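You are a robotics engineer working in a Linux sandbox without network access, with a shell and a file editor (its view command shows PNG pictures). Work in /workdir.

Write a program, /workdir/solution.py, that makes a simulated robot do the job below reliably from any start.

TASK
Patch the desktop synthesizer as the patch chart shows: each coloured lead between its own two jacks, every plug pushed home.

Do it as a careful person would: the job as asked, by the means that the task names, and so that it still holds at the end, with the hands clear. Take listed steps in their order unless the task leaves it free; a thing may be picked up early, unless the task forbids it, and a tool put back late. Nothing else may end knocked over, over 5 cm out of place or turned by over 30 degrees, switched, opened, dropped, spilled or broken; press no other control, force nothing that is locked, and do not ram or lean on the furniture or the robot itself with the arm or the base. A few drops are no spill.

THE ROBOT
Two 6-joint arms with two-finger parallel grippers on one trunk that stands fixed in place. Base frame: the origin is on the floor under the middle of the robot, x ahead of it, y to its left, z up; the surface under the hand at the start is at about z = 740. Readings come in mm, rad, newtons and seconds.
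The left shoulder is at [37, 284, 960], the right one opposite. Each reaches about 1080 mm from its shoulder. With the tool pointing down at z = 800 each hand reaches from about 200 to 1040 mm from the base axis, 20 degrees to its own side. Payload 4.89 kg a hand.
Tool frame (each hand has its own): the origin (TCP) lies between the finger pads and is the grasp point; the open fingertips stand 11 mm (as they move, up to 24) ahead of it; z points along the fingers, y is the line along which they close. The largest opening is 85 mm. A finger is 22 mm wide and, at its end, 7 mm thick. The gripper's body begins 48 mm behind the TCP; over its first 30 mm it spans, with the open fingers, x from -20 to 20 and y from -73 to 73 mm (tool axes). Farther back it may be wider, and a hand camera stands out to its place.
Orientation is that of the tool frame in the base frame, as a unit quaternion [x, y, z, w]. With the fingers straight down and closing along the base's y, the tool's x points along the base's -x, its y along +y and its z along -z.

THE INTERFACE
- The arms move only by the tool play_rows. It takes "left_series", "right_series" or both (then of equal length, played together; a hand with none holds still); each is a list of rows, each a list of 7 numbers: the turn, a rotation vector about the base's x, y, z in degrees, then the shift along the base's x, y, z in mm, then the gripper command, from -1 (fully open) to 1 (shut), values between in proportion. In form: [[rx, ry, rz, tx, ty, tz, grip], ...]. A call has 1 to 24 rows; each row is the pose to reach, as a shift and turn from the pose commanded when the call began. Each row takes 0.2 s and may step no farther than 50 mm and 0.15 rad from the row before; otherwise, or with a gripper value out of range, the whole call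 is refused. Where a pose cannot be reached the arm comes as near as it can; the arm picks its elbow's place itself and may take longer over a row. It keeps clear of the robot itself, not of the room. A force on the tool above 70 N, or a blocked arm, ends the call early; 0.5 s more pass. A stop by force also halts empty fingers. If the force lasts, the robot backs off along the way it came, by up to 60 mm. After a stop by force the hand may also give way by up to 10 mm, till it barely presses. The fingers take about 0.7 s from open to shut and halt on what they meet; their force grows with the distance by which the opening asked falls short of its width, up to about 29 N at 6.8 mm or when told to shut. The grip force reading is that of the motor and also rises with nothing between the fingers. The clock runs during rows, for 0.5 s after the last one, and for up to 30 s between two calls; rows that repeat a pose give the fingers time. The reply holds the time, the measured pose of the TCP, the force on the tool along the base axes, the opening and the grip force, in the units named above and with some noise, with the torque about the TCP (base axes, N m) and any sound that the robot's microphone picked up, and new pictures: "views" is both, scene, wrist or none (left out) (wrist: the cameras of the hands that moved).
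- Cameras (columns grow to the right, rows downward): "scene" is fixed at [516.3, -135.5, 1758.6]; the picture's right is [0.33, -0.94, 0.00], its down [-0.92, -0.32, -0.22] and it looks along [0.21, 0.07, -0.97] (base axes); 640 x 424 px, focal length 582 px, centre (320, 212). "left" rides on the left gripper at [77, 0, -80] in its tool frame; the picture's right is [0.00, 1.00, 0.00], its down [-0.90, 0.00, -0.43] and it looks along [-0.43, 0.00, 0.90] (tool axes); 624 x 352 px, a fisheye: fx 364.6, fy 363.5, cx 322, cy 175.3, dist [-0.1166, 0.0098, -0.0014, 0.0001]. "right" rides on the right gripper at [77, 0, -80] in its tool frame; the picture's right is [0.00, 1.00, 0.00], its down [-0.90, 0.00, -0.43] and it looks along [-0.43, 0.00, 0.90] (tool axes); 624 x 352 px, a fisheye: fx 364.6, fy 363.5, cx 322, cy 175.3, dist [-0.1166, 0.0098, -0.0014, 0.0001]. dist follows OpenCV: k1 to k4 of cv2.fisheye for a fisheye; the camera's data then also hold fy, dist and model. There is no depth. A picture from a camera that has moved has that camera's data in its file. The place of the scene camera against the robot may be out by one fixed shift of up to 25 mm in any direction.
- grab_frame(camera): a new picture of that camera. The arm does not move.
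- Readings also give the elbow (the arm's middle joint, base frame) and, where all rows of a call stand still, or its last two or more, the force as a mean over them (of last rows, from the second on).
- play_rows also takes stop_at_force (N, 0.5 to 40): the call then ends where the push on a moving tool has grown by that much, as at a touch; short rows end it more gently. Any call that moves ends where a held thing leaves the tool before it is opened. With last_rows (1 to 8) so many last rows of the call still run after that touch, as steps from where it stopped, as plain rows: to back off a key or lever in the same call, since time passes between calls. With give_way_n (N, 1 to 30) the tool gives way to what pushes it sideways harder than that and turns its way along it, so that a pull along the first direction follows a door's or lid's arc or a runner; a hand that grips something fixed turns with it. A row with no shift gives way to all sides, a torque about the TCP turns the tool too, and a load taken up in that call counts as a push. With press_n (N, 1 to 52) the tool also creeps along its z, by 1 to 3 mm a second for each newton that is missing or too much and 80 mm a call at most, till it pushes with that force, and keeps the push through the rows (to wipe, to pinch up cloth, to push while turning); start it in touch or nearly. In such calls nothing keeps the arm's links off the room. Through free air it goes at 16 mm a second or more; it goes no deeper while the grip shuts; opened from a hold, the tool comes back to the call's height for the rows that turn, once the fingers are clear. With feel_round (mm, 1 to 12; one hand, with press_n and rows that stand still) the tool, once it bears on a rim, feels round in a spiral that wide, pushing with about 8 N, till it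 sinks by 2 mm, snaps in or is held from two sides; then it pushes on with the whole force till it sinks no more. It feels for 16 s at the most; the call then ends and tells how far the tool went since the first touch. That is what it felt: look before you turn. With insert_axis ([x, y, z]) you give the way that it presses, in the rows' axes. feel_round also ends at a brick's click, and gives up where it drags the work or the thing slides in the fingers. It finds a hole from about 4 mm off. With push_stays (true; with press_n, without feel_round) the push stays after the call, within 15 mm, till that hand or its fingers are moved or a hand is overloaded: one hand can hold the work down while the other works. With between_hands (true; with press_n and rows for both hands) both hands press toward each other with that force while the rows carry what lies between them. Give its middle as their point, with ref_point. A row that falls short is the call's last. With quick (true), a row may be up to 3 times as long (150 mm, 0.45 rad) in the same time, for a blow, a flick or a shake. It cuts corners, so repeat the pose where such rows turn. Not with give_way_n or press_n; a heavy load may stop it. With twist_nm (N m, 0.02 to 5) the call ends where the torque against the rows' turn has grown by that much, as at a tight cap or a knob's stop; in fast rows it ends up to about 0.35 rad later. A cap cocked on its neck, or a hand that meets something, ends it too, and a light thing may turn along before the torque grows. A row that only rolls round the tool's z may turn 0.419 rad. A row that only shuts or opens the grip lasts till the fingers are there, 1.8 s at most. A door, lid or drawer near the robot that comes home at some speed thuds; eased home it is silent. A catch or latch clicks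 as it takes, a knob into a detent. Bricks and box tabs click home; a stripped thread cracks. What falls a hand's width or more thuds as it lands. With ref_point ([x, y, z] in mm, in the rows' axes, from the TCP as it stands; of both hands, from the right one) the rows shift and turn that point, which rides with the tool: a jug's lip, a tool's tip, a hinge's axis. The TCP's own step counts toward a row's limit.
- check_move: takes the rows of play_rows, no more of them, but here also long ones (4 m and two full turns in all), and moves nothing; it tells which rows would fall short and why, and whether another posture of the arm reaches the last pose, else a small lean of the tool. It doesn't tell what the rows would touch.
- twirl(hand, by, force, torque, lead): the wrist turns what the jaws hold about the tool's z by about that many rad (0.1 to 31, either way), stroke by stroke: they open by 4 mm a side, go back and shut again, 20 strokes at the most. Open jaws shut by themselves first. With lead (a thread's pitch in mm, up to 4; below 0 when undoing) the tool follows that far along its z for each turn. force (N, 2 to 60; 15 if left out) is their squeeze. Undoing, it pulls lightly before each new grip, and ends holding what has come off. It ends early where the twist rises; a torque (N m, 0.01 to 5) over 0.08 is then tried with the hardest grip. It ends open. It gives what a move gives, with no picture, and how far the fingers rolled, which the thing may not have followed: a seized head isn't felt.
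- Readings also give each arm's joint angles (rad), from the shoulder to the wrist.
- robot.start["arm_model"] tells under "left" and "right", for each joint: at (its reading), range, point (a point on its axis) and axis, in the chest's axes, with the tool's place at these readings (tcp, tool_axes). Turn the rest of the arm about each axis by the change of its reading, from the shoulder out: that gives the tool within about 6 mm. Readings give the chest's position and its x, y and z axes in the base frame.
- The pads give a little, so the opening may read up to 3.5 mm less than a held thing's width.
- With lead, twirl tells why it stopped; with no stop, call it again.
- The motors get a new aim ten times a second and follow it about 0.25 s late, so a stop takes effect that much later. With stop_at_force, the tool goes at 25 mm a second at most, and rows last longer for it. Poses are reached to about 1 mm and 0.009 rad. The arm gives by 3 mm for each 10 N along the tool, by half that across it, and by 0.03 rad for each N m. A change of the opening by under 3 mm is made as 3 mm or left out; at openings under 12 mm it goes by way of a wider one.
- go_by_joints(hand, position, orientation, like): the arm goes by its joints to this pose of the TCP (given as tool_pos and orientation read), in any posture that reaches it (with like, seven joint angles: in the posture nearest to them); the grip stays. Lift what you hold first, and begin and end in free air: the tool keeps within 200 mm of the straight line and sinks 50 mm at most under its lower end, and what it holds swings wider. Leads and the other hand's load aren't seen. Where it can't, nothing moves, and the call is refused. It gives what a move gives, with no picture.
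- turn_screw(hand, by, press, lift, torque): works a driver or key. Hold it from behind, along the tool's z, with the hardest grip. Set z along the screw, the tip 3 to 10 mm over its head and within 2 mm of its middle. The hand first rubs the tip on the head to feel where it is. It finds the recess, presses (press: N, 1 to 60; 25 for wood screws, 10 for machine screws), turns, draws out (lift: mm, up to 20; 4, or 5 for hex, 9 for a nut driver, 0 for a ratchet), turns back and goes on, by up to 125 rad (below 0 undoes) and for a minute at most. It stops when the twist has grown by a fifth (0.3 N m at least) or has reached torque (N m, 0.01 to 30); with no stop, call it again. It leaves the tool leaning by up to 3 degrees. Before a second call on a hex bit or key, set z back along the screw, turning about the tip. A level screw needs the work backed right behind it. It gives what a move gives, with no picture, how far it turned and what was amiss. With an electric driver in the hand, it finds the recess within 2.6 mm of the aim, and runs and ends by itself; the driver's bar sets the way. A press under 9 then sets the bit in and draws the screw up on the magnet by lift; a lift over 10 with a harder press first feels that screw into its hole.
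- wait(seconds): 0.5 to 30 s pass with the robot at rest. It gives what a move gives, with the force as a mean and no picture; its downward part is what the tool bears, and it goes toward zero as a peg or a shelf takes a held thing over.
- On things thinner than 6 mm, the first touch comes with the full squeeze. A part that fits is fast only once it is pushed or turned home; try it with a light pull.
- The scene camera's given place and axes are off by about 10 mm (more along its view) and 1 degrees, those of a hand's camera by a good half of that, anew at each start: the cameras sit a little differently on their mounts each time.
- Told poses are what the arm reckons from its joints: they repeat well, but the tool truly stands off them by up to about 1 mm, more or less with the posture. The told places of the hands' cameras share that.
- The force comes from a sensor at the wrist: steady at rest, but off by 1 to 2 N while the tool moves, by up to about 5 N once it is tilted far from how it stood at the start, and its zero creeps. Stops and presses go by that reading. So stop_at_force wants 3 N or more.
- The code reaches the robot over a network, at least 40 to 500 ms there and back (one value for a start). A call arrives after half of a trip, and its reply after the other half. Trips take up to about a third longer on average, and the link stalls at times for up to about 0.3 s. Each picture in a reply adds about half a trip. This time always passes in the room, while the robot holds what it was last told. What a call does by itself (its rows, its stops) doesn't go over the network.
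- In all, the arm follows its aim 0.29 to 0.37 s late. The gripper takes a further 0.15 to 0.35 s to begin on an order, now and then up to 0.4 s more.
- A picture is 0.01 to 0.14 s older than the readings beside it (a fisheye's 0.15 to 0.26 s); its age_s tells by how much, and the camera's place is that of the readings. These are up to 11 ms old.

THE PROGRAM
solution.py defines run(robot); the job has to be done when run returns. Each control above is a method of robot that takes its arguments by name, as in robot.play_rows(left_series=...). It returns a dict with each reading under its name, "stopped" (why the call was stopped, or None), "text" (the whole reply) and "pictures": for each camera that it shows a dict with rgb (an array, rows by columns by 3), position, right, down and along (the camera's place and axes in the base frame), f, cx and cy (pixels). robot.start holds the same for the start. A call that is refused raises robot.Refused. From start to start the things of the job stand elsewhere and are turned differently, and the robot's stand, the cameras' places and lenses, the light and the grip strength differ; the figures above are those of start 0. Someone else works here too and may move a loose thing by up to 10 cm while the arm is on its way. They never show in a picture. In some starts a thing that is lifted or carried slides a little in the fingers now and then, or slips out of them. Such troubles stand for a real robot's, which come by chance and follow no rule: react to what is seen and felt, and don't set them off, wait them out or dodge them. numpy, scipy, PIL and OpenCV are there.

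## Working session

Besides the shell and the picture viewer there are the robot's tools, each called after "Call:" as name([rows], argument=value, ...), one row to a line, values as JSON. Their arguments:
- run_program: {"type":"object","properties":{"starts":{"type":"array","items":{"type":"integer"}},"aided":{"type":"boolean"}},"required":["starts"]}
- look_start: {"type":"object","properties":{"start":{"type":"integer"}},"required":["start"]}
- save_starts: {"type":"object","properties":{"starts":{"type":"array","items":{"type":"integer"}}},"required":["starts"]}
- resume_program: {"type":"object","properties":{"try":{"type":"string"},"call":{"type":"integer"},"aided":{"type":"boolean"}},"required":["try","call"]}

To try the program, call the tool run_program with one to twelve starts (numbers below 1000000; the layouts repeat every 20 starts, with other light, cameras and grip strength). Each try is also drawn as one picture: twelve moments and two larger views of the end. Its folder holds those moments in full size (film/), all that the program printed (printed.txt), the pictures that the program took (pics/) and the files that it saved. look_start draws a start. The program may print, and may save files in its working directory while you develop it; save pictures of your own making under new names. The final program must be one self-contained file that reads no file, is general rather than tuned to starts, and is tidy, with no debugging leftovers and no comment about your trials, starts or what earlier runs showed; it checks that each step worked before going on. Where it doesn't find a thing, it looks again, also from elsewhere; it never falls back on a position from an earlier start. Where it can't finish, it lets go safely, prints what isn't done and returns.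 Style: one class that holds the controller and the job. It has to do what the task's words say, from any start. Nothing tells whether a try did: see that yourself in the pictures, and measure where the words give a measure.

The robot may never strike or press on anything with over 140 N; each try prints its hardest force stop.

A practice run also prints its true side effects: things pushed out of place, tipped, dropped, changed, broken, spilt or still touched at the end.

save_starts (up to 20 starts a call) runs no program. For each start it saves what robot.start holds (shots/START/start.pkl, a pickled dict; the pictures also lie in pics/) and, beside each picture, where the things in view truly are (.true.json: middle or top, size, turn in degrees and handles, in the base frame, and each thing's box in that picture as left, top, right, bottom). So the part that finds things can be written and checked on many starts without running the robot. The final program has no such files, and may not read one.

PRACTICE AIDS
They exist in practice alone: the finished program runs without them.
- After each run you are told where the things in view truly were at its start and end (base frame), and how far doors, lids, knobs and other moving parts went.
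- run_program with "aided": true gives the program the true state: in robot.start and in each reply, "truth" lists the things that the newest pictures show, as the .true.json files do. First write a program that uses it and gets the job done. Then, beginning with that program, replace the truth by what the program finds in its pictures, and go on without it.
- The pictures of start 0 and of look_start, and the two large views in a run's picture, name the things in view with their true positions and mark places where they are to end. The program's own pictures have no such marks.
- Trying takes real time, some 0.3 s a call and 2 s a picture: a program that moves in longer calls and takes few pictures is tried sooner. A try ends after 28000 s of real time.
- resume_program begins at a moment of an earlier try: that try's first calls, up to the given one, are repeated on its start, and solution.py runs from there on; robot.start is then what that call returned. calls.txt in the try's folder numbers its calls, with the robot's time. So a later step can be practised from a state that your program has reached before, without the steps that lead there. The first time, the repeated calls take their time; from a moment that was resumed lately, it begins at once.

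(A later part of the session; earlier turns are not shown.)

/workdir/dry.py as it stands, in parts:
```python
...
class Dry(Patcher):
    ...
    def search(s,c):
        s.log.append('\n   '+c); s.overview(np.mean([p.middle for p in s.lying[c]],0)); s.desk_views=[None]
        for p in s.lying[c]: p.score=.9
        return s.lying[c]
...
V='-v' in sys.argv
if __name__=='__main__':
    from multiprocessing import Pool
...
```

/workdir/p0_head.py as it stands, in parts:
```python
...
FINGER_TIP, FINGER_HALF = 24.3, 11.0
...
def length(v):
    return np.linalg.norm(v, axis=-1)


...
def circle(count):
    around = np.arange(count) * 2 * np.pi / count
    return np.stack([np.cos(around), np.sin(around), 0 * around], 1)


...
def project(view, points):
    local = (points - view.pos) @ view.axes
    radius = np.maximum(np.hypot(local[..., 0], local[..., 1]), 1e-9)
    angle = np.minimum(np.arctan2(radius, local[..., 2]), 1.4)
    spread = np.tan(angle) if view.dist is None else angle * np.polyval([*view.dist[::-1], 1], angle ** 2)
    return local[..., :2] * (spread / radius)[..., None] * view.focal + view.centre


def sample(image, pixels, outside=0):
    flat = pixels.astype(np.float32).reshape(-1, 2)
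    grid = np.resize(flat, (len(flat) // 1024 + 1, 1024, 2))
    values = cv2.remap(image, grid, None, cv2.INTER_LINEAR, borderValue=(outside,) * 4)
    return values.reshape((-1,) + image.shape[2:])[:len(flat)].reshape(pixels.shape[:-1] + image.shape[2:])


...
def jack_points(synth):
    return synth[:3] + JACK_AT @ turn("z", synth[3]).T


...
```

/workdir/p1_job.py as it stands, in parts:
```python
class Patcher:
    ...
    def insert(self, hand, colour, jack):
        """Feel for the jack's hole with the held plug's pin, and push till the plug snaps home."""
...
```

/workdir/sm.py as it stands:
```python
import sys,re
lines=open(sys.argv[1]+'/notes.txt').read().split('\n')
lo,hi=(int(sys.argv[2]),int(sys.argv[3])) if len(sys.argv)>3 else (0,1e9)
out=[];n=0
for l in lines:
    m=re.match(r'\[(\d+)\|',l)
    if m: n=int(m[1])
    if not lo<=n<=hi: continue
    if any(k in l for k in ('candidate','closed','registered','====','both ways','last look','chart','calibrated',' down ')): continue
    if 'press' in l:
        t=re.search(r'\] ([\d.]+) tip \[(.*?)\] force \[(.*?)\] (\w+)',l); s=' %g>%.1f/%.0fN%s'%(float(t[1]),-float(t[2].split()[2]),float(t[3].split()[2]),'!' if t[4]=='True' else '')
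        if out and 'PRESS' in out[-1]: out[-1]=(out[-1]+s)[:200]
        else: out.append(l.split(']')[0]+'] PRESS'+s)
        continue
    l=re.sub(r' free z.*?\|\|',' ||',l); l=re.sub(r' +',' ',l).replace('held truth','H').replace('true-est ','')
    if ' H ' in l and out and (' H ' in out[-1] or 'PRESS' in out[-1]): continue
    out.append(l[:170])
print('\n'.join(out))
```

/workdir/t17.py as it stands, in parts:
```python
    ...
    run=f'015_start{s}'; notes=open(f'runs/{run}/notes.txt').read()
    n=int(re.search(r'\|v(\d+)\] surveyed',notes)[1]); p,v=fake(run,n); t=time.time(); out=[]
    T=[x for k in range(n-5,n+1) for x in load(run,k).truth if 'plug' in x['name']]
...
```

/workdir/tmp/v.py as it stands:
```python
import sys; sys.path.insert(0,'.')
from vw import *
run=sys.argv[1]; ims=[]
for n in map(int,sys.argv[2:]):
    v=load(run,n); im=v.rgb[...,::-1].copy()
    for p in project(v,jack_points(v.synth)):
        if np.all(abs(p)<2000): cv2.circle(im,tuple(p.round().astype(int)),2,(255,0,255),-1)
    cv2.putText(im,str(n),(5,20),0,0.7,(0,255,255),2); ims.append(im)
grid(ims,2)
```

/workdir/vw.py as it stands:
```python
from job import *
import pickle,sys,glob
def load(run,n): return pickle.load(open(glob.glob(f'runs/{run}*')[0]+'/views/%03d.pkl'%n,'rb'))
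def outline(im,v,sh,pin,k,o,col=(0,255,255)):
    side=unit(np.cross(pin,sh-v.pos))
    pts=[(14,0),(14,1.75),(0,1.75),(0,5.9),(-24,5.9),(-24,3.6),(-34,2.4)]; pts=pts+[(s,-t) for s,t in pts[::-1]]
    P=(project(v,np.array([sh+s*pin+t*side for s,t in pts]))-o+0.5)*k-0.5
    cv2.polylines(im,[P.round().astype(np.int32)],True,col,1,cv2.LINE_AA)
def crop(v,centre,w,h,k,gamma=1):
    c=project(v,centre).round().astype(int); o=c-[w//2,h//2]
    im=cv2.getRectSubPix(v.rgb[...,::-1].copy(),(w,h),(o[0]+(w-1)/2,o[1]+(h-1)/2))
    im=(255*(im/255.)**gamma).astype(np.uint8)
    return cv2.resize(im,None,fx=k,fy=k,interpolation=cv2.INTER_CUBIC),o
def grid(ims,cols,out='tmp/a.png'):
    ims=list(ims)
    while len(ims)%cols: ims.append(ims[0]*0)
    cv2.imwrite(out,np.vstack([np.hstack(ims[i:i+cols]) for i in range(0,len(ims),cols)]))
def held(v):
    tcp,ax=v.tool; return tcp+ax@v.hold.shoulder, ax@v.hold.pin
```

```bash
cd /workdir && grep -E "^\[(34[1-9])\|" runs/016_start2/notes.txt | sed -E 's/ free z.*\|\|/ ||/; s/ +/ /g' | cut -c1-190;  python3 sm.py runs/016_start2 360 600 | cut -c1-130 | grep -v -E "route|surveyed|PLAY" | sed -E 's/\|[0-9]+\|/|/' | head -24; python3 tmp/v.py 016_start2 55 105 106 69
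```

```text
[341|1028|v106] both ways mid [ 581.3 -142. 745.9] head 208 el 0.0 sc 0.80 [0.79 0.78] || yel along -1.0 side -0.6 z -0.1 tilt 90
[341|1028|v106] examined yellow mid [ 581.3 -142. 745.9] head 208 el 0.0 sc 0.80 [0.79 0.78] || yel along -1.0 side -0.6 z -0.1 tilt 90
[341|1028|v106] grasp right slant 60 depth 8 side_z 0.00 cost -7.0
[345|1040|v106] down [0.46 0.29 0.17] [-0.29 -0.66 -0.68]
[346|1047|v106] closed 10.90 hold [ 3.5 -0. 31.6] 59.9 hold [ 2.4 0. 31.6] 60.0
[347|1049|v106] place [ 594.56 -193.24 745.9 ] 180 bare 1.00 beyond -42.22
[348|1050|v106] PLAY a move fell short (stopped in row 1 (right hand): the force on the tool changed by as much as was asked; the commanded pose now lies on the row's line, as far along as t
[348|1050|v106] caught [ 0.46 -0.41 -0.53] [ 2.7 -22.8 -0.8]
[360|v106] TROUBLE lay_down a move fell short (stopped in row 3 (right hand): the force on the tool changed by as much as was
[368|v107] relocated [628.8 55.86 788.79 9.53] [631.4 55.07 788.79 10.5 ]
[373|v112] examined yellow mid [632.5 -3.6 805.6] head 231 el -36.5 sc 0.86 [0.87 0.82] || yel along 1.1 side 0.1 z -0.6 tilt
[373|v112] grasp right slant 50 depth 8 side_z 0.17 cost -5.8
[382|v113] TROUBLE advance the fingers didn't close on the yellow plug alone
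[390|v121] examined yellow mid [632.5 -6.4 794.7] head 243 el 0.0 sc 0.66 [0.65 0.65] || yel along -1.4 side -1.2 z -1.3 tilt
[390|v121] grasp right slant 10 depth 5 side_z 0.00 cost 13.7
[396|v122] place [ 633.61 -203.87 745.9 ] 210 bare 1.00 beyond 0.00
[409|v127] examined yellow mid [ 585.3 -158.9 745.9] head 140 el 0.0 sc 0.85 [0.79 0.88] || yel along -0.9 side 1.4 z -0.1 ti
[409|v127] grasp right slant 50 depth 5 side_z 0.00 cost -7.8
[414|v128] draw 57.40 12
[415|v128] place [ 636.34 -218.61 745.9 ] 210 bare 1.00 beyond -19.62
[425|v128] insert yellow (4, 0) yaw 10.50
[428|v128] H yel [ 0.01 0.02 -0.1 ] tilt 1 yaw 80.00 est tilt 0.4 open 11.50
[430|v129] PRESS 3.5>1.4/5N 7.5>5.4/3N 7.5>5.8/5N 7.5>5.9/5N 11>6.8/9N 11>6.9/9N 11>6.9/7N 21>12.2/17N!
[450|v136] examined white mid [557.6 413.7 747.5] head 179 el 2.4 sc 0.82 [0.83 0.78] || whi along -0.5 side 1.3 z 1.6 tilt 9
[450|v136] grasp left slant 50 depth 6.5 side_z 0.00 cost -8.0
[455|v137] insert white (3, 1) yaw 10.50
[459|v137] H whi [2.98 0.58 0.48] tilt 2 yaw 104.00 est tilt 0.2 open 11.50
[461|v138] PRESS 3.5>0.6/7N 7.5>0.7/16N 3.5>0.9/7N 7.5>0.9/15N 3.5>1.4/6N 7.5>7.2/5N 7.5>7.2/2N 11>7.6/8N 21>8.2/31N 3.5>0.7/
[530|v138] TROUBLE advance the white plug didn't go into its jack
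[530|v138] Traceback (most recent call last):
 File "solution.py", line 1397, in attempt
 try: step(*a)
```

View /workdir/tmp/a.png

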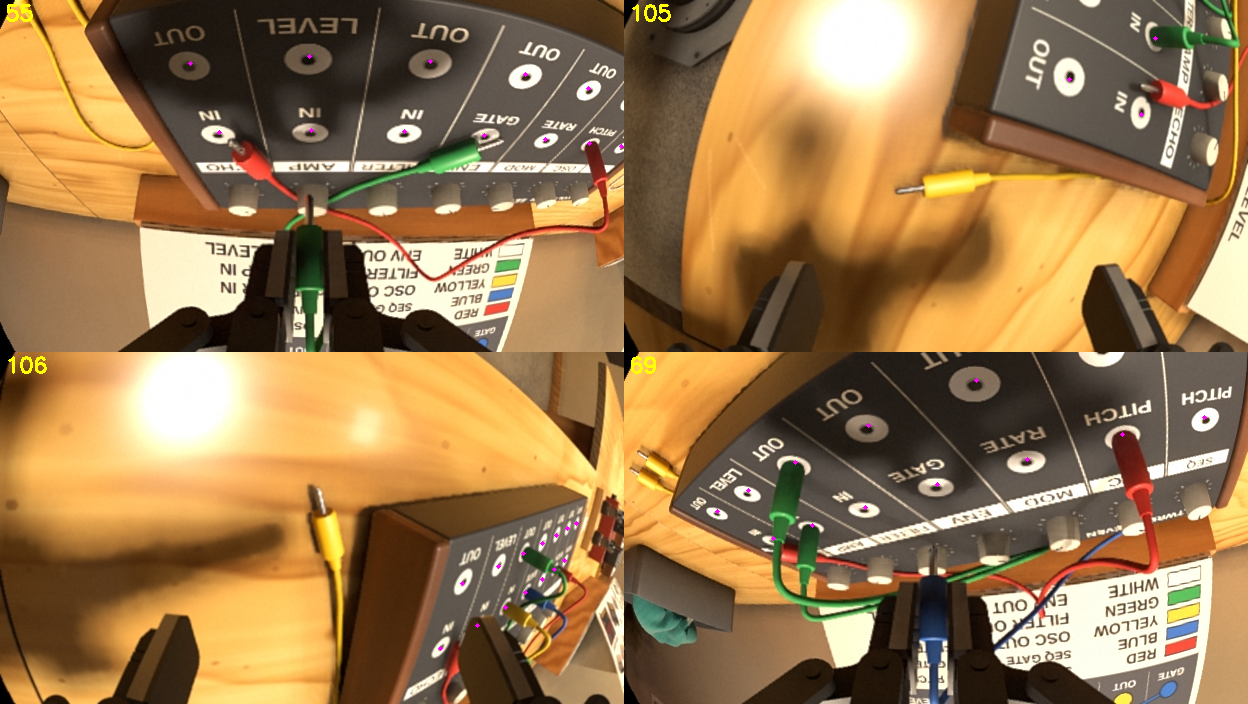

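```bash
cd /workdir && cat > pr.py <<'E'
import sys,re,glob
for run in sys.argv[1:]:
  for d in sorted(glob.glob(f'runs/{run}*')):
    L=open(d+'/notes.txt').read().split('\n'); blocks=[];cur=None
    for l in L:
        if ' insert ' in l: cur=[l]; blocks.append(cur)
        elif cur is not None and ('press' in l or 'held truth' in l or 'registered' in l): cur.append(l)
        elif '====' in l: cur=None
    for b in blocks:
        P=[l for l in b if 'press' in l]
        ok=any(l.endswith('True') for l in P); deep=sum(' 21.00 ' in l or ' 21 ' in l for l in P)
        if ok and deep<=1: continue
        print(d[5:],b[0][:50],[re.sub(r' +',' ',l.split('true-est')[1])[:60] for l in b if 'held truth' in l][-1:],'OK' if ok else 'FAIL')
        s=''
        for l in P[:22]:
            t=re.search(r'press \[(.*?)\] ([\d.]+) tip \[(.*?)\] force \[(.*?)\] (\w+)',l); o=list(map(float,t[1].split())); f=list(map(float,t[4].split()))
            s+=('\n   (%.1f,%.1f)'%(o[0],o[1]) if t[2].startswith('3.5') else '')+' %g>%.1f/%.0f,%.0f,%.0f%s'%(float(t[2]),-float(t[3].split()[2]),*f,'!' if t[5]=='True' else '')
        print(s[1:])
E
python3 pr.py 016
```

```text
016_start15 [194|583|v64] insert blue (0, 1) yaw -3.00 [' [ 1.26 -0.06 -0.68] tilt 1 yaw 109.00 est tilt 0.1 open 11.'] OK
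   (0.3,-0.2) 3.5>1.5/-1,-0,6 7.5>5.3/-1,-0,6 7.5>5.4/0,-1,6 7.5>5.5/0,0,6 11>8.2/0,1,6 21>10.6/-2,2,20 21>11.0/-1,1,21 21>11.7/1,0,18 24>15.7/-1,-1,17!
016_start15 [341|976|v105] insert white (5, 1) yaw -3.00 [' [ 2.94 -0.27 -0.71] tilt 2 yaw 105.00 est tilt 0.1 open 11.'] OK
   (0.8,-0.3) 3.5>0.5/-2,1,5 7.5>0.6/-2,2,11
   (2.8,-0.3) 3.5>0.9/-1,1,4 7.5>1.1/-2,2,10
   (-1.2,-0.3) 3.5>1.0/-1,1,4 7.5>5.5/-2,1,6 7.5>5.5/-2,0,5 7.5>5.5/1,-2,4 11>8.6/-1,0,5 21>11.0/-2,3,16 21>15.1/0,-0,10!
016_start17 [60|201|v25] insert red (1, 0) yaw -6.89 [' [-1.12 -0.23 -0.14] tilt 10 yaw 79.00 est tilt 0.1 open 11.'] FAIL
   (0.2,0.1) 3.5>-0.4/-0,-1,7 7.5>-0.3/1,-1,13
   (2.2,0.1) 3.5>-0.2/-0,-1,5 7.5>-0.0/-0,-2,12
   (-1.8,0.1) 3.5>0.2/-1,-1,5 7.5>0.5/0,-2,12
   (4.2,0.1) 3.5>0.2/-1,-1,4 7.5>0.8/1,-2,11
   (-3.8,0.1) 3.5>0.9/-0,-1,4 7.5>1.3/1,-1,10
   (1.2,1.8) 3.5>1.2/-0,-1,3 7.5>1.6/0,-2,10
   (1.2,-1.6) 3.5>1.4/-0,-0,2 7.5>1.9/1,-1,10
   (-0.8,1.8) 3.5>2.0/0,-0,2 7.5>2.4/1,-1,9
   (-0.8,-1.6) 3.5>2.3/0,-0,2 7.5>2.7/1,-1,9
   (6.2,0.1) 3.5>2.6/-0,-0,1 7.5>3.2/1,-1,8 11>4.0/3,-1,13
   (-5.8,0.1) 3.5>3.2/-0,-0,0
016_start17 [271|754|v63] insert blue (3, 0) yaw -36.89 [' [ 0.11 0.33 -0.83] tilt 1 yaw 55.00 est tilt 0.1 open 11.50'] FAIL
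   (0.4,-0.4) 3.5>0.2/-1,1,5 7.5>0.3/-2,-0,12
   (2.4,-0.4) 3.5>0.3/-1,0,5 7.5>0.4/-1,0,11
   (-1.6,-0.4) 3.5>0.2/-1,0,5 7.5>0.3/-0,0,12
   (4.4,-0.4) 3.5>0.6/-1,0,5 7.5>0.7/-1,0,11
   (-3.6,-0.4) 3.5>0.8/-0,0,5 7.5>1.1/-0,-0,12
   (1.4,1.3) 3.5>0.8/-1,-0,4 7.5>0.9/-0,-0,10
   (1.4,-2.1) 3.5>1.2/-1,0,3 7.5>1.1/0,-0,10
   (-0.6,1.3) 3.5>1.1/0,-0,3 7.5>1.1/1,-1,10
   (-0.6,-2.1) 3.5>1.3/-1,0,4 7.5>1.8/0,0,10
   (6.4,-0.4) 3.5>2.7/0,0,2 7.5>4.0/-0,1,8 11>4.7/1,2,13
   (-5.6,-0.4) 3.5>1.7/-0,0,4
016_start2 [455|1406|v137] insert white (3, 1) yaw 10.50 [' [2.98 0.58 0.48] tilt 2 yaw 104.00 est tilt 0.2 open 11.50'] FAIL
   (0.6,0.1) 3.5>0.6/-1,1,7 7.5>0.7/-2,3,16
   (2.6,0.1) 3.5>0.9/-1,1,7 7.5>0.9/-2,1,15
   (-1.4,0.1) 3.5>1.4/-1,1,6 7.5>7.2/-1,1,5 7.5>7.2/0,0,2 11>7.6/-1,1,8 21>8.2/-4,4,31
   (4.6,0.1) 3.5>0.7/-0,1,6 7.5>0.9/-1,2,13
   (-3.4,0.1) 3.5>2.9/3,0,3 7.5>5.3/3,0,5 7.5>7.1/1,1,3 7.5>7.1/1,1,2 11>8.1/-2,-1,6 11>8.3/-0,1,8 21>8.7/-1,4,28
   (1.6,1.8) 3.5>0.7/-1,1,7 7.5>0.7/-2,2,15
   (1.6,-1.6) 3.5>0.7/-0,1,6 7.5>0.8/-1,3,15
016_start3 [37|138|v21] insert red (1, 0) yaw 4.36 [' [-0.26 -0.78 -1.76] tilt 1 yaw 97.00 est tilt 0.3 open 11.6'] FAIL
   (-0.0,0.9) 3.5>-0.8/-1,-2,7 7.5>-0.8/-1,-2,15
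   (2.0,0.9) 3.5>-0.8/-1,-1,6 7.5>-0.7/-1,-2,14
   (-2.0,0.9) 3.5>-0.9/-1,-1,6 7.5>-0.9/-1,-1,14
   (4.0,0.9) 3.5>-0.6/-1,-0,6 7.5>-0.5/-1,-1,14
   (-4.0,0.9) 3.5>-0.5/-0,-1,6 7.5>-0.3/-1,-1,14
   (1.0,2.6) 3.5>-0.5/-2,-1,6 7.5>-0.4/-1,-1,14
   (1.0,-0.8) 3.5>-0.5/-1,-0,5 7.5>-0.3/-0,-1,14
   (-1.0,2.6) 3.5>-0.3/-1,-0,6 7.5>-0.3/-1,-1,13
   (-1.0,-0.8) 3.5>-0.2/-1,-0,6 7.5>-0.0/-1,-1,13
   (6.0,0.9) 3.5>-0.3/-1,-0,6 7.5>-0.1/-0,-1,13
   (-6.0,0.9) 3.5>0.1/-1,-0,6 7.5>0.3/0,-1,13
016_start3 [222|642|v52] insert green (5, 0) yaw 4.36 [' [ 0.6 -0.52 -0.91] tilt 3 yaw 81.00 est tilt 0.2 open 11.60'] FAIL
   (0.3,0.7) 3.5>1.8/-0,1,4 7.5>1.9/-1,2,10
   (2.3,0.7) 3.5>1.0/-0,1,4 7.5>1.1/-1,1,10
   (-1.7,0.7) 3.5>2.3/0,1,3 7.5>5.3/0,2,5 7.5>5.3/0,2,5 7.5>5.3/0,-1,4 11>8.3/-1,-0,5 21>10.4/-0,0,19 24>12.1/-0,-0,21
   (4.3,0.7) 3.5>2.4/0,1,2 7.5>2.7/-1,2,9
   (-3.7,0.7) 3.5>2.6/0,1,2 7.5>6.0/-1,1,4 7.5>6.0/-1,1,4 7.5>6.1/1,-0,5 11>6.5/-0,1,9 11>6.5/0,-1,8 11>6.5/-0,1,8 21>9.6/0,1,20 24>12.1/1,1,22
016_start3 [372|1031|v81] insert green (4, 1) yaw 4.36 [' [-0.71 -0.56 -1.35] tilt 2 yaw 129.00 est tilt 0.2 open 11.'] OK
   (0.1,0.3) 3.5>-0.8/-1,-1,10
   (2.1,0.3) 3.5>-0.9/-1,0,8 7.5>-0.6/-0,-1,16
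   (-1.9,0.3) 3.5>-0.5/-0,-1,8 7.5>-0.2/0,-1,16
   (4.1,0.3) 3.5>0.6/1,-2,6 7.5>4.0/0,-3,8 7.5>4.1/-0,-1,9 11>6.4/-3,-1,11 11>6.3/-1,-1,11 11>6.4/1,1,11 21>11.0/-2,-1,22 21>15.9/-1,0,14!
016_start3 [486|1387|v107] insert blue (3, 0) yaw -25.64 [' [ 3.29 -2.86 -8.83] tilt 5 yaw 62.00 est tilt 0.3 open 11.6'] FAIL
   (-0.7,-0.4) 3.5>-8.0/1,2,15
   (1.3,-0.4) 3.5>-7.8/1,1,13
   (-2.7,-0.4) 3.5>-7.9/0,2,14
   (3.3,-0.4) 3.5>-7.0/1,1,12
   (-4.7,-0.4) 3.5>-7.1/-1,1,14
   (0.3,1.3) 3.5>-6.7/0,0,12
   (0.3,-2.1) 3.5>-6.3/1,1,12
   (-1.7,1.3) 3.5>-1.6/-1,-1,3 7.5>0.1/-1,-2,6 7.5>0.5/1,-0,6 11>0.7/-2,-2,11
   (-1.7,-2.1) 3.5>1.2/-1,1,-0 7.5>1.2/-2,2,5 7.5>1.3/-0,0,5 11>1.7/-1,-0,11
   (5.3,-0.4) 3.5>-0.0/-8,-2,-0 7.5>0.1/-7,-3,7 7.5>0.2/-3,1,6 7.5>0.1/-2,-1,5 11>0.1/0,-0,12
   (-6.7,-0.4) 3.5>1.3/-0,-1,-3 7.5>2.1/-1,-1,3
016_start7 [168|525|v55] insert green (4, 1) yaw -6.01 [' [ 2.12 0.98 -0.88] tilt 1 yaw 62.00 est tilt 0.1 open 11.60'] OK
   (0.2,0.3) 3.5>0.4/-2,-1,5 7.5>4.2/-0,-0,5 11>7.1/-0,1,5 21>9.3/-2,1,19 21>9.5/-1,2,19 21>9.8/-0,-0,19 24>14.4/-1,-1,15!
016_start7 [197|603|v64] insert blue (3, 0) yaw -36.01 [' [ 0.76 0.91 -0.48] tilt 1 yaw 54.00 est tilt 0.2 open 11.60'] OK
   (-0.4,0.5) 3.5>3.0/-0,-0,-0 7.5>4.7/-1,-0,4 11>8.4/-1,0,4 11>8.4/-1,0,4 21>10.8/-3,-0,15 21>10.8/0,-0,14 24>14.9/-0,-1,13!
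016_start7 [343|1034|v100] insert white (5, 1) yaw -6.01 [' [ 3.77 0.23 -0.13] tilt 1 yaw 61.00 est tilt 0.2 open 11.60'] OK
   (0.1,0.1) 3.5>0.3/-1,1,4 7.5>0.4/-1,2,10
   (2.1,0.1) 3.5>0.5/-0,1,4 7.5>0.6/-1,2,10
   (-1.9,0.1) 3.5>0.8/-0,2,4 7.5>0.8/-1,3,10
   (4.1,0.1) 3.5>0.6/-1,1,4 7.5>0.7/-1,2,10
   (-3.9,0.1) 3.5>2.6/0,2,1 7.5>4.7/1,2,4 7.5>4.7/1,2,4 7.5>4.8/2,-2,4 11>8.2/-2,1,5 11>8.1/1,-1,4 11>8.1/0,1,5 21>10.3/-4,2,17 21>14.5/1,-1,10!
```

```bash
cd /workdir && grep -h registered runs/016_start17/notes.txt runs/016_start3/notes.txt | grep -E "v(26|64|22|53|108)\]" | sed -E 's/ +/ /g' | cut -c1-170; cat > tmp/h.py <<'E'
import sys; sys.path.insert(0,'.')
from vw import *
ims=[]
for a in sys.argv[1:]:
    run,n=a.split(':'); v=load(run,int(n)); sh,pin=held(v); im,o=crop(v,sh+22*pin,312,200,2,0.8)
    outline(im,v,sh,pin,2,o)
    for p in (project(v,jack_points(v.synth))-o+.5)*2-.5: cv2.circle(im,tuple(p.round().astype(int)),2,(255,0,255),-1)
    cv2.putText(im,a,(5,20),0,0.6,(0,255,255),2); ims.append(im)
grid(ims,2)
E
python3 tmp/h.py 016_start17:26 016_start17:64 016_start3:22 016_start3:108 016_start2:138 016_start7:101
```

```text
[63|215|v26] registered [0 1 2 3 4 5 6 7] [-1.14 -0.05 -0.19] [-0.24 0.03 -0.03 0.24 0.04 0.26 0.12 -0.25 0.02 -0.02 0.06 0.02 -0.1 -0.04 -0.07 -0.17 -0.23 -0.01 -0.1 ]
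[275|775|v64] registered [ 6 7 8 11] [-0.16 -0.67 1.32] [-0.22 0.23 0.44 0.07 -0.18 -0.12 -0.09 -0.36 -0.03 -0.13 0.66]
[512|1405|v108] registered [11 12 13] [ 0.8 -0.9 1.37] [ 0.02 0.25 -0.32 -0.14 0.21 -0.22 0.16 -0.18 0.69]
[40|154|v22] registered [0 1 2 3 4 5 6 7] [-0.09 0.45 0.51] [ 0.23 0.08 -0.08 -0.25 -0.08 0.32 -0.58 -0.49 0.24 0.28 0.25 -0.27 0.19 0.42 -0.01 0.15 -0.02 0.09 0.25]
[225|656|v53] registered [ 9 11 12 13] [ 0.12 -0.71 1.24] [-0.22 -0.39 0.15 -0.22 0.41 0.31 -0.15 0.28 0.02 -0.14 0.62]
[490|1410|v108] registered [ 5 6 7 8 11] [0.35 0.55 0.18] [-0.72 -0.98 0.2 0.21 -0.12 -0.15 0.56 0.38 0.69 0.4 0.07 0.11 0.09]
```

View /workdir/tmp/a.png

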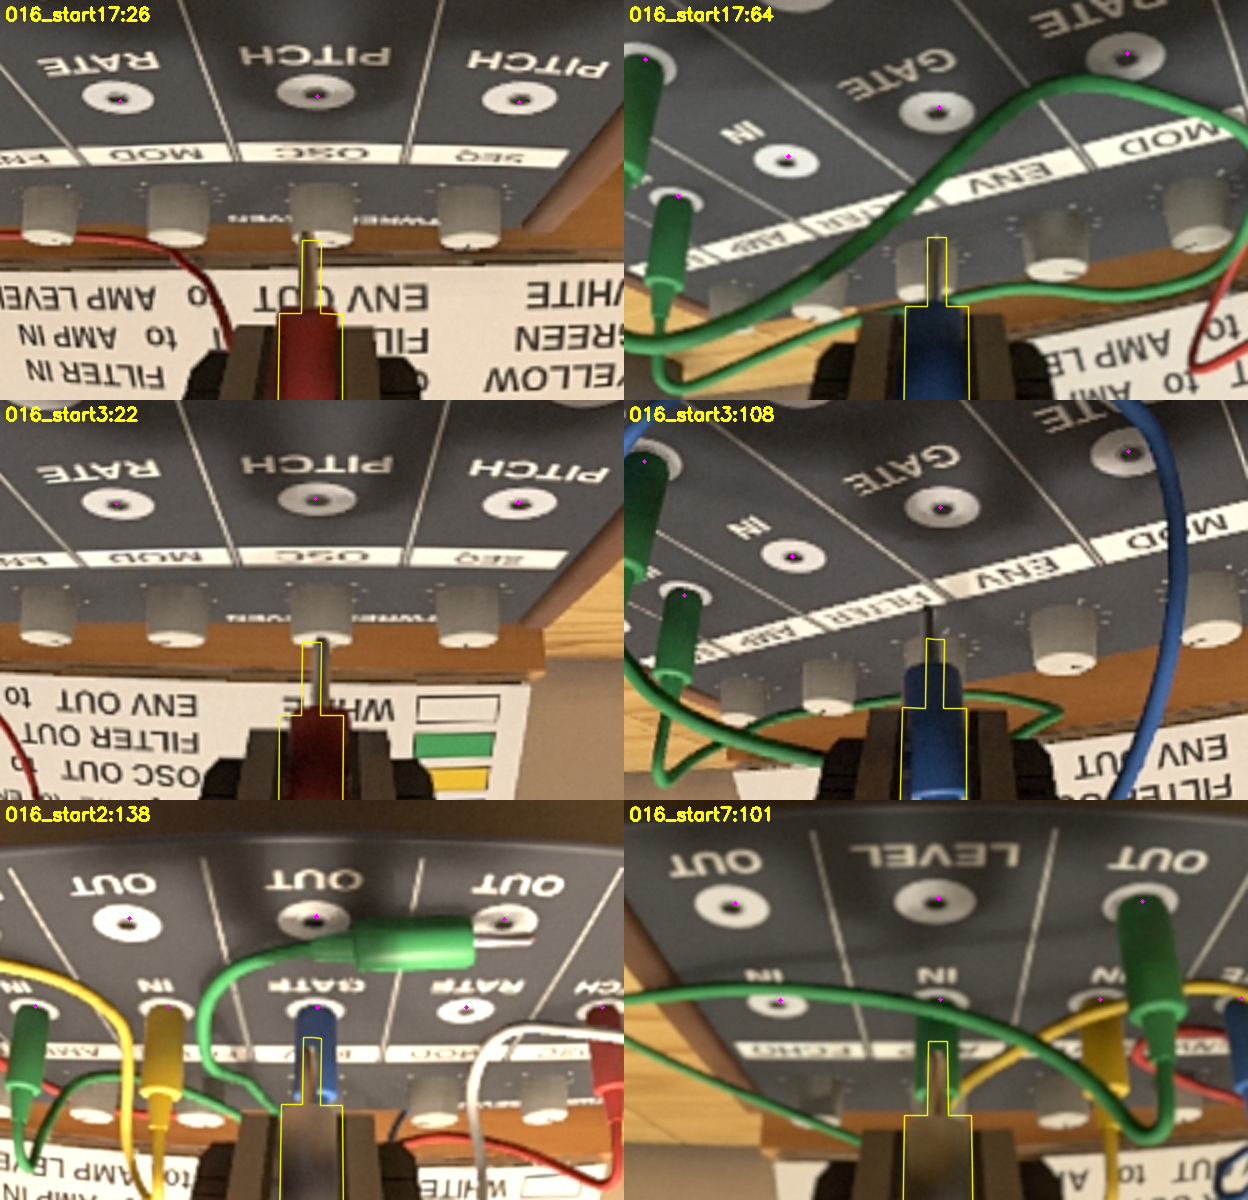

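```bash
cd /workdir && cat > t18.py <<'E'
from vw import *
import re
def cases(pat):
  for d in sorted(glob.glob(f'runs/{pat}*')):
    L=open(d+'/notes.txt').read().split('\n')
    for i,l in enumerate(L):
        if 'registered' in l:
            n=int(re.search(r'\|v(\d+)\]',l)[1]); P=[]
            for m in L[i+1:]:
                if 'press' not in m: break
                P.append(m)
            ins=[x for x in L[:i] if ' insert ' in x][-1].split('insert ')[1]
            pecks=[]
            for m in P:
                t=re.search(r'press \[(.*?)\] ([\d.]+) tip \[(.*?)\] force \[(.*?)\] (\w+)',m); o=np.array(t[1].split(),float)[:2]
                if t[2].startswith('3.5'): pecks.append([o,0,o])
                dep=-float(t[3].split()[2]); f=np.array(t[4].split(),float)
                if dep>4 and f[2]<9: pecks[-1][1]=1; pecks[-1][2]=o+f[:2]/4
            yield d[5:],n,ins,pecks
def profile(v,s_range,ys):
    sh,pin=held(v); y=v.tool[1][:,1]
    pts=sh+s_range[:,None,None]*pin+ys[None,:,None]*y
    im=sample(np.log(v.rgb.astype(np.float32)+12),project(v,pts))
    return im
def pin_side(v):
    ys=np.arange(-8,8.01,0.1); im=profile(v,np.arange(2,12,0.5),ys)
    e=length(np.gradient(cv2.GaussianBlur(im,(0,0),2,sigmaY=0.1),axis=1)); e=np.percentile(e,35,axis=0)
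    d=np.arange(-2.5,2.51,0.05); sc=np.sqrt(np.interp(d-1.75,ys,e)*np.interp(d+1.75,ys,e))
    return d[sc.argmax()],sc.max()
def finger_side(v):
    tcp,ax=v.tool; ys=np.arange(-20,20.01,0.1)
    pts=tcp+(np.array([FINGER_HALF,0,0])+np.arange(-5,22,1.)[:,None,None]*np.array([0,0,1])+ys[None,:,None]*np.array([0,1,0]))@ax.T
    im=sample(np.log(v.rgb.astype(np.float32)+12),project(v,pts))
    e=length(np.gradient(cv2.GaussianBlur(im,(0,0),2,sigmaY=0.1),axis=1)); e=np.sqrt(np.median(e,axis=0))
    d=np.arange(-2.5,2.51,0.05); t=np.arange(3,15,0.1)
    sc=[np.corrcoef(np.interp(x-t,ys,e),np.interp(x+t,ys,e))[0,1] for x in d]
    return d[np.argmax(sc)],max(sc)
if __name__=='__main__':
  for run,n,ins,pecks in cases(sys.argv[1]):
    v=load(run+'/',n); a,b=pin_side(v),finger_side(v); hit=[i for i,p in enumerate(pecks) if p[1]]
    print(run[9:],n,v.hand[0],ins[:1]+ins[ins.index('(')+1]+ins[ins.index('(')+4],'pin %.2f/%.2f fin %.2f/%.2f'%(*a,*b),'hit',hit[:1],np.round(pecks[hit[0]][2]-pecks[0][0],1) if hit else '',end=' | ' if n%2 else '\n')
E
sed -i "s#def load(run,n): return pickle.load(open(glob.glob(f'runs/{run}\*')\[0\]#def load(run,n): return pickle.load(open(sorted(glob.glob(f'runs/{run}'.rstrip('/')+'*'))[0]#" vw.py; python3 t18.py 016
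```

```text
0 22 r r10 pin -0.75/0.06 fin -0.30/0.95 hit [0] [-0.6  0.9]
0 29 r r00 pin -0.35/0.09 fin -0.45/0.94 hit [0] [-0.3 -0.1] | 0 36 l g50 pin -1.05/0.07 fin -0.60/0.87 hit [0] [0.  0.1]
0 42 r g50 pin -0.75/0.07 fin -0.45/0.93 hit [0] [0.2 0.6]
0 72 r g50 pin -1.95/0.06 fin -0.25/0.95 hit [0] [-0.1  0. ]
0 87 l b30 pin -0.75/0.07 fin -0.55/0.92 hit [0] [0.4 1.1] | 0 94 l b01 pin -0.15/0.10 fin -0.40/0.91 hit [0] [0.4 0.7]
0 102 r y40 pin -0.25/0.08 fin -0.40/0.93 hit [0] [-0.1 -0.1]
0 109 r y11 pin 0.25/0.06 fin -0.40/0.95 hit [0] [-1.  -0.1] | 0 117 l w31 pin -0.35/0.07 fin -0.60/0.95 hit [2] [-2.   0.3] | 0 124 l w51 pin -0.40/0.10 fin -0.40/0.94 hit [2] [-1.3  1.3]
0 135 r g41 pin 0.45/0.06 fin -0.55/0.92 hit [0] [-0.1  0.7] | 15 22 r r10 pin 0.25/0.09 fin 0.70/0.97 hit [0] [-0.2 -1.3]
15 29 r r00 pin 0.05/0.11 fin 0.60/0.95 hit [0] [-0.6 -0.5] | 15 42 l g50 pin 0.25/0.16 fin 0.30/0.95 hit [0] [-0.1  0. ]
15 49 l g41 pin 0.35/0.07 fin 0.40/0.98 hit [0] [-0.4  0.6] | 15 58 l b30 pin -0.10/0.06 fin 0.30/0.98 hit [0] [0.  1.2]
15 65 l b01 pin 0.80/0.08 fin 0.45/0.94 hit [0] [-0.4 -0.4] | 15 73 r y40 pin 1.35/0.09 fin 0.75/0.96 hit [0] [-0.6 -0.7] | 15 80 r y11 pin 0.65/0.09 fin 0.65/0.96 hit [0] [-0.3 -1.3]
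15 99 l w31 pin -2.05/0.08 fin 0.35/0.97 hit [2] [-1.9 -0. ] | 15 106 l w51 pin 0.65/0.09 fin 0.20/0.98 hit [2] [-3.1 -0.2]
17 26 r r10 pin -0.75/0.13 fin -0.55/0.95 hit [10] [-6.2 -0.2]
17 34 r r10 pin -0.25/0.06 fin -0.70/0.87 hit [0] [-0.2 -0.2]
17 41 r r00 pin -0.15/0.07 fin -0.55/0.93 hit [0] [ 0.  -0.1] | 17 48 l g50 pin -0.35/0.07 fin -0.75/0.93 hit [0] [-0.2  0.8]
17 55 l g41 pin -0.35/0.06 fin -0.65/0.95 hit [0] [-0.5  0.6] | 17 64 l b30 pin 2.05/0.08 fin -0.60/0.96 hit [14] [ 2.7 -2.2]
17 72 l b30 pin -0.05/0.04 fin -0.65/0.98 hit [0] [-0.2 -0.1]
17 79 l b01 pin -0.95/0.07 fin -0.70/0.96 hit [0] [-0.7  1.8] | 17 86 r y40 pin -0.15/0.02 fin -0.40/0.88 hit [0] [-0.1 -0.1]
17 93 r y11 pin -0.65/0.11 fin -0.55/0.95 hit [0] [ 0.  -0.1] | 17 101 l w31 pin -0.55/0.09 fin -0.85/0.96 hit [2] [-2.1  0.1] | 17 108 l w51 pin -0.95/0.05 fin -0.75/0.97 hit [2] [-2.5  1.1]
2 24 r r10 pin -0.85/0.06 fin -0.40/0.95 hit [0] [-0.   0.5]
2 55 l g50 pin -0.80/0.06 fin -0.70/0.91 hit [5] [0.4 1. ] | 2 62 r g41 pin -0.35/0.08 fin -0.45/0.88 hit [0] [ 1.3 -0.2]
2 69 l b30 pin -1.05/0.05 fin -0.85/0.93 hit [2] [-0.6  1.8] | 2 100 r y40 pin 0.55/0.02 fin -0.05/0.96 hit [0] [-0.8  0.2]
2 129 r y40 pin -1.05/0.04 fin -0.45/0.95 hit [0] [0.4 0.2] | 2 138 l w31 pin -1.65/0.07 fin -0.55/0.98 hit [2] [-2.8  0.7]
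3 22 r r10 pin 1.65/0.05 fin 1.65/0.97 hit [] 
3 37 r r10 pin 0.85/0.05 fin 1.40/0.96 hit [0] [ 0.1 -1.2] | 3 44 r r00 pin 1.05/0.05 fin 1.35/0.96 hit [0] [-0.6 -1.5]
3 53 l g50 pin -1.25/0.05 fin 0.25/0.77 hit [2] [-1.9  1.5] | 3 73 r g50 pin 1.35/0.07 fin 1.45/0.93 hit [6] [ 0.5 -2.2] | 3 82 r g41 pin 1.75/0.05 fin 1.75/0.94 hit [3] [ 4.1 -0.6]
3 95 r b30 pin 1.45/0.08 fin 1.35/0.91 hit [0] [ 0.7 -1.2] | 3 108 r b30 pin 2.50/0.02 fin 1.05/0.94 hit [] 
5 30 r r10 pin -0.85/0.05 fin -0.00/0.97 hit [2] [-2.  -0.2]
5 44 r r00 pin 0.65/0.06 fin 0.10/0.97 hit [0] [-1.4 -0.7]
5 51 l g50 pin -0.30/0.04 fin 0.05/0.89 hit [0] [-0.3  1. ] | 5 58 l g41 pin -0.05/0.03 fin -0.00/0.90 hit [0] [-1.1  0.3]
5 71 l b30 pin 0.40/0.06 fin -0.15/0.93 hit [0] [-0.4  0.7] | 5 78 l b01 pin 0.05/0.05 fin -0.25/0.95 hit [2] [-1.8  1.4]
5 85 r y40 pin 2.50/0.03 fin -0.30/0.97 hit [0] [-1.2  0.1] | 5 92 r y11 pin 0.35/0.08 fin -0.05/0.98 hit [0] [-1. -1.]
5 125 l w31 pin 0.25/0.06 fin 0.05/0.97 hit [0] [-0.1 -0.4] | 5 132 l w51 pin 0.05/0.07 fin -0.00/0.95 hit [4] [-3.3  0.9]
7 25 r r10 pin -0.50/0.13 fin -0.55/0.96 hit [0] [-1.4  0.5] | 7 38 r r00 pin -0.55/0.12 fin -0.60/0.89 hit [0] [-1.  -0.1]
7 49 l g50 pin -0.45/0.07 fin -0.20/0.97 hit [0] [-0.6  0.2] | 7 56 l g41 pin -0.25/0.08 fin -0.15/0.97 hit [0] [-0.1  0.1]
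7 65 l b30 pin -0.00/0.05 fin -0.15/0.97 hit [0] [-0.6  0.3] | 7 72 l b01 pin -0.45/0.09 fin -0.40/0.97 hit [0] [-0.3  1.4]
7 80 r y40 pin -0.25/0.08 fin -0.45/0.93 hit [0] [-0.9  0.9]
7 87 r y11 pin 0.15/0.06 fin -0.50/0.96 hit [0] [-0.6 -0.3] | 7 94 l w31 pin -0.05/0.06 fin -0.15/0.99 hit [2] [-1.8  0.1]
7 101 l w51 pin -0.35/0.07 fin 0.05/0.99 hit [4] [-2.9  1. ] | 
```

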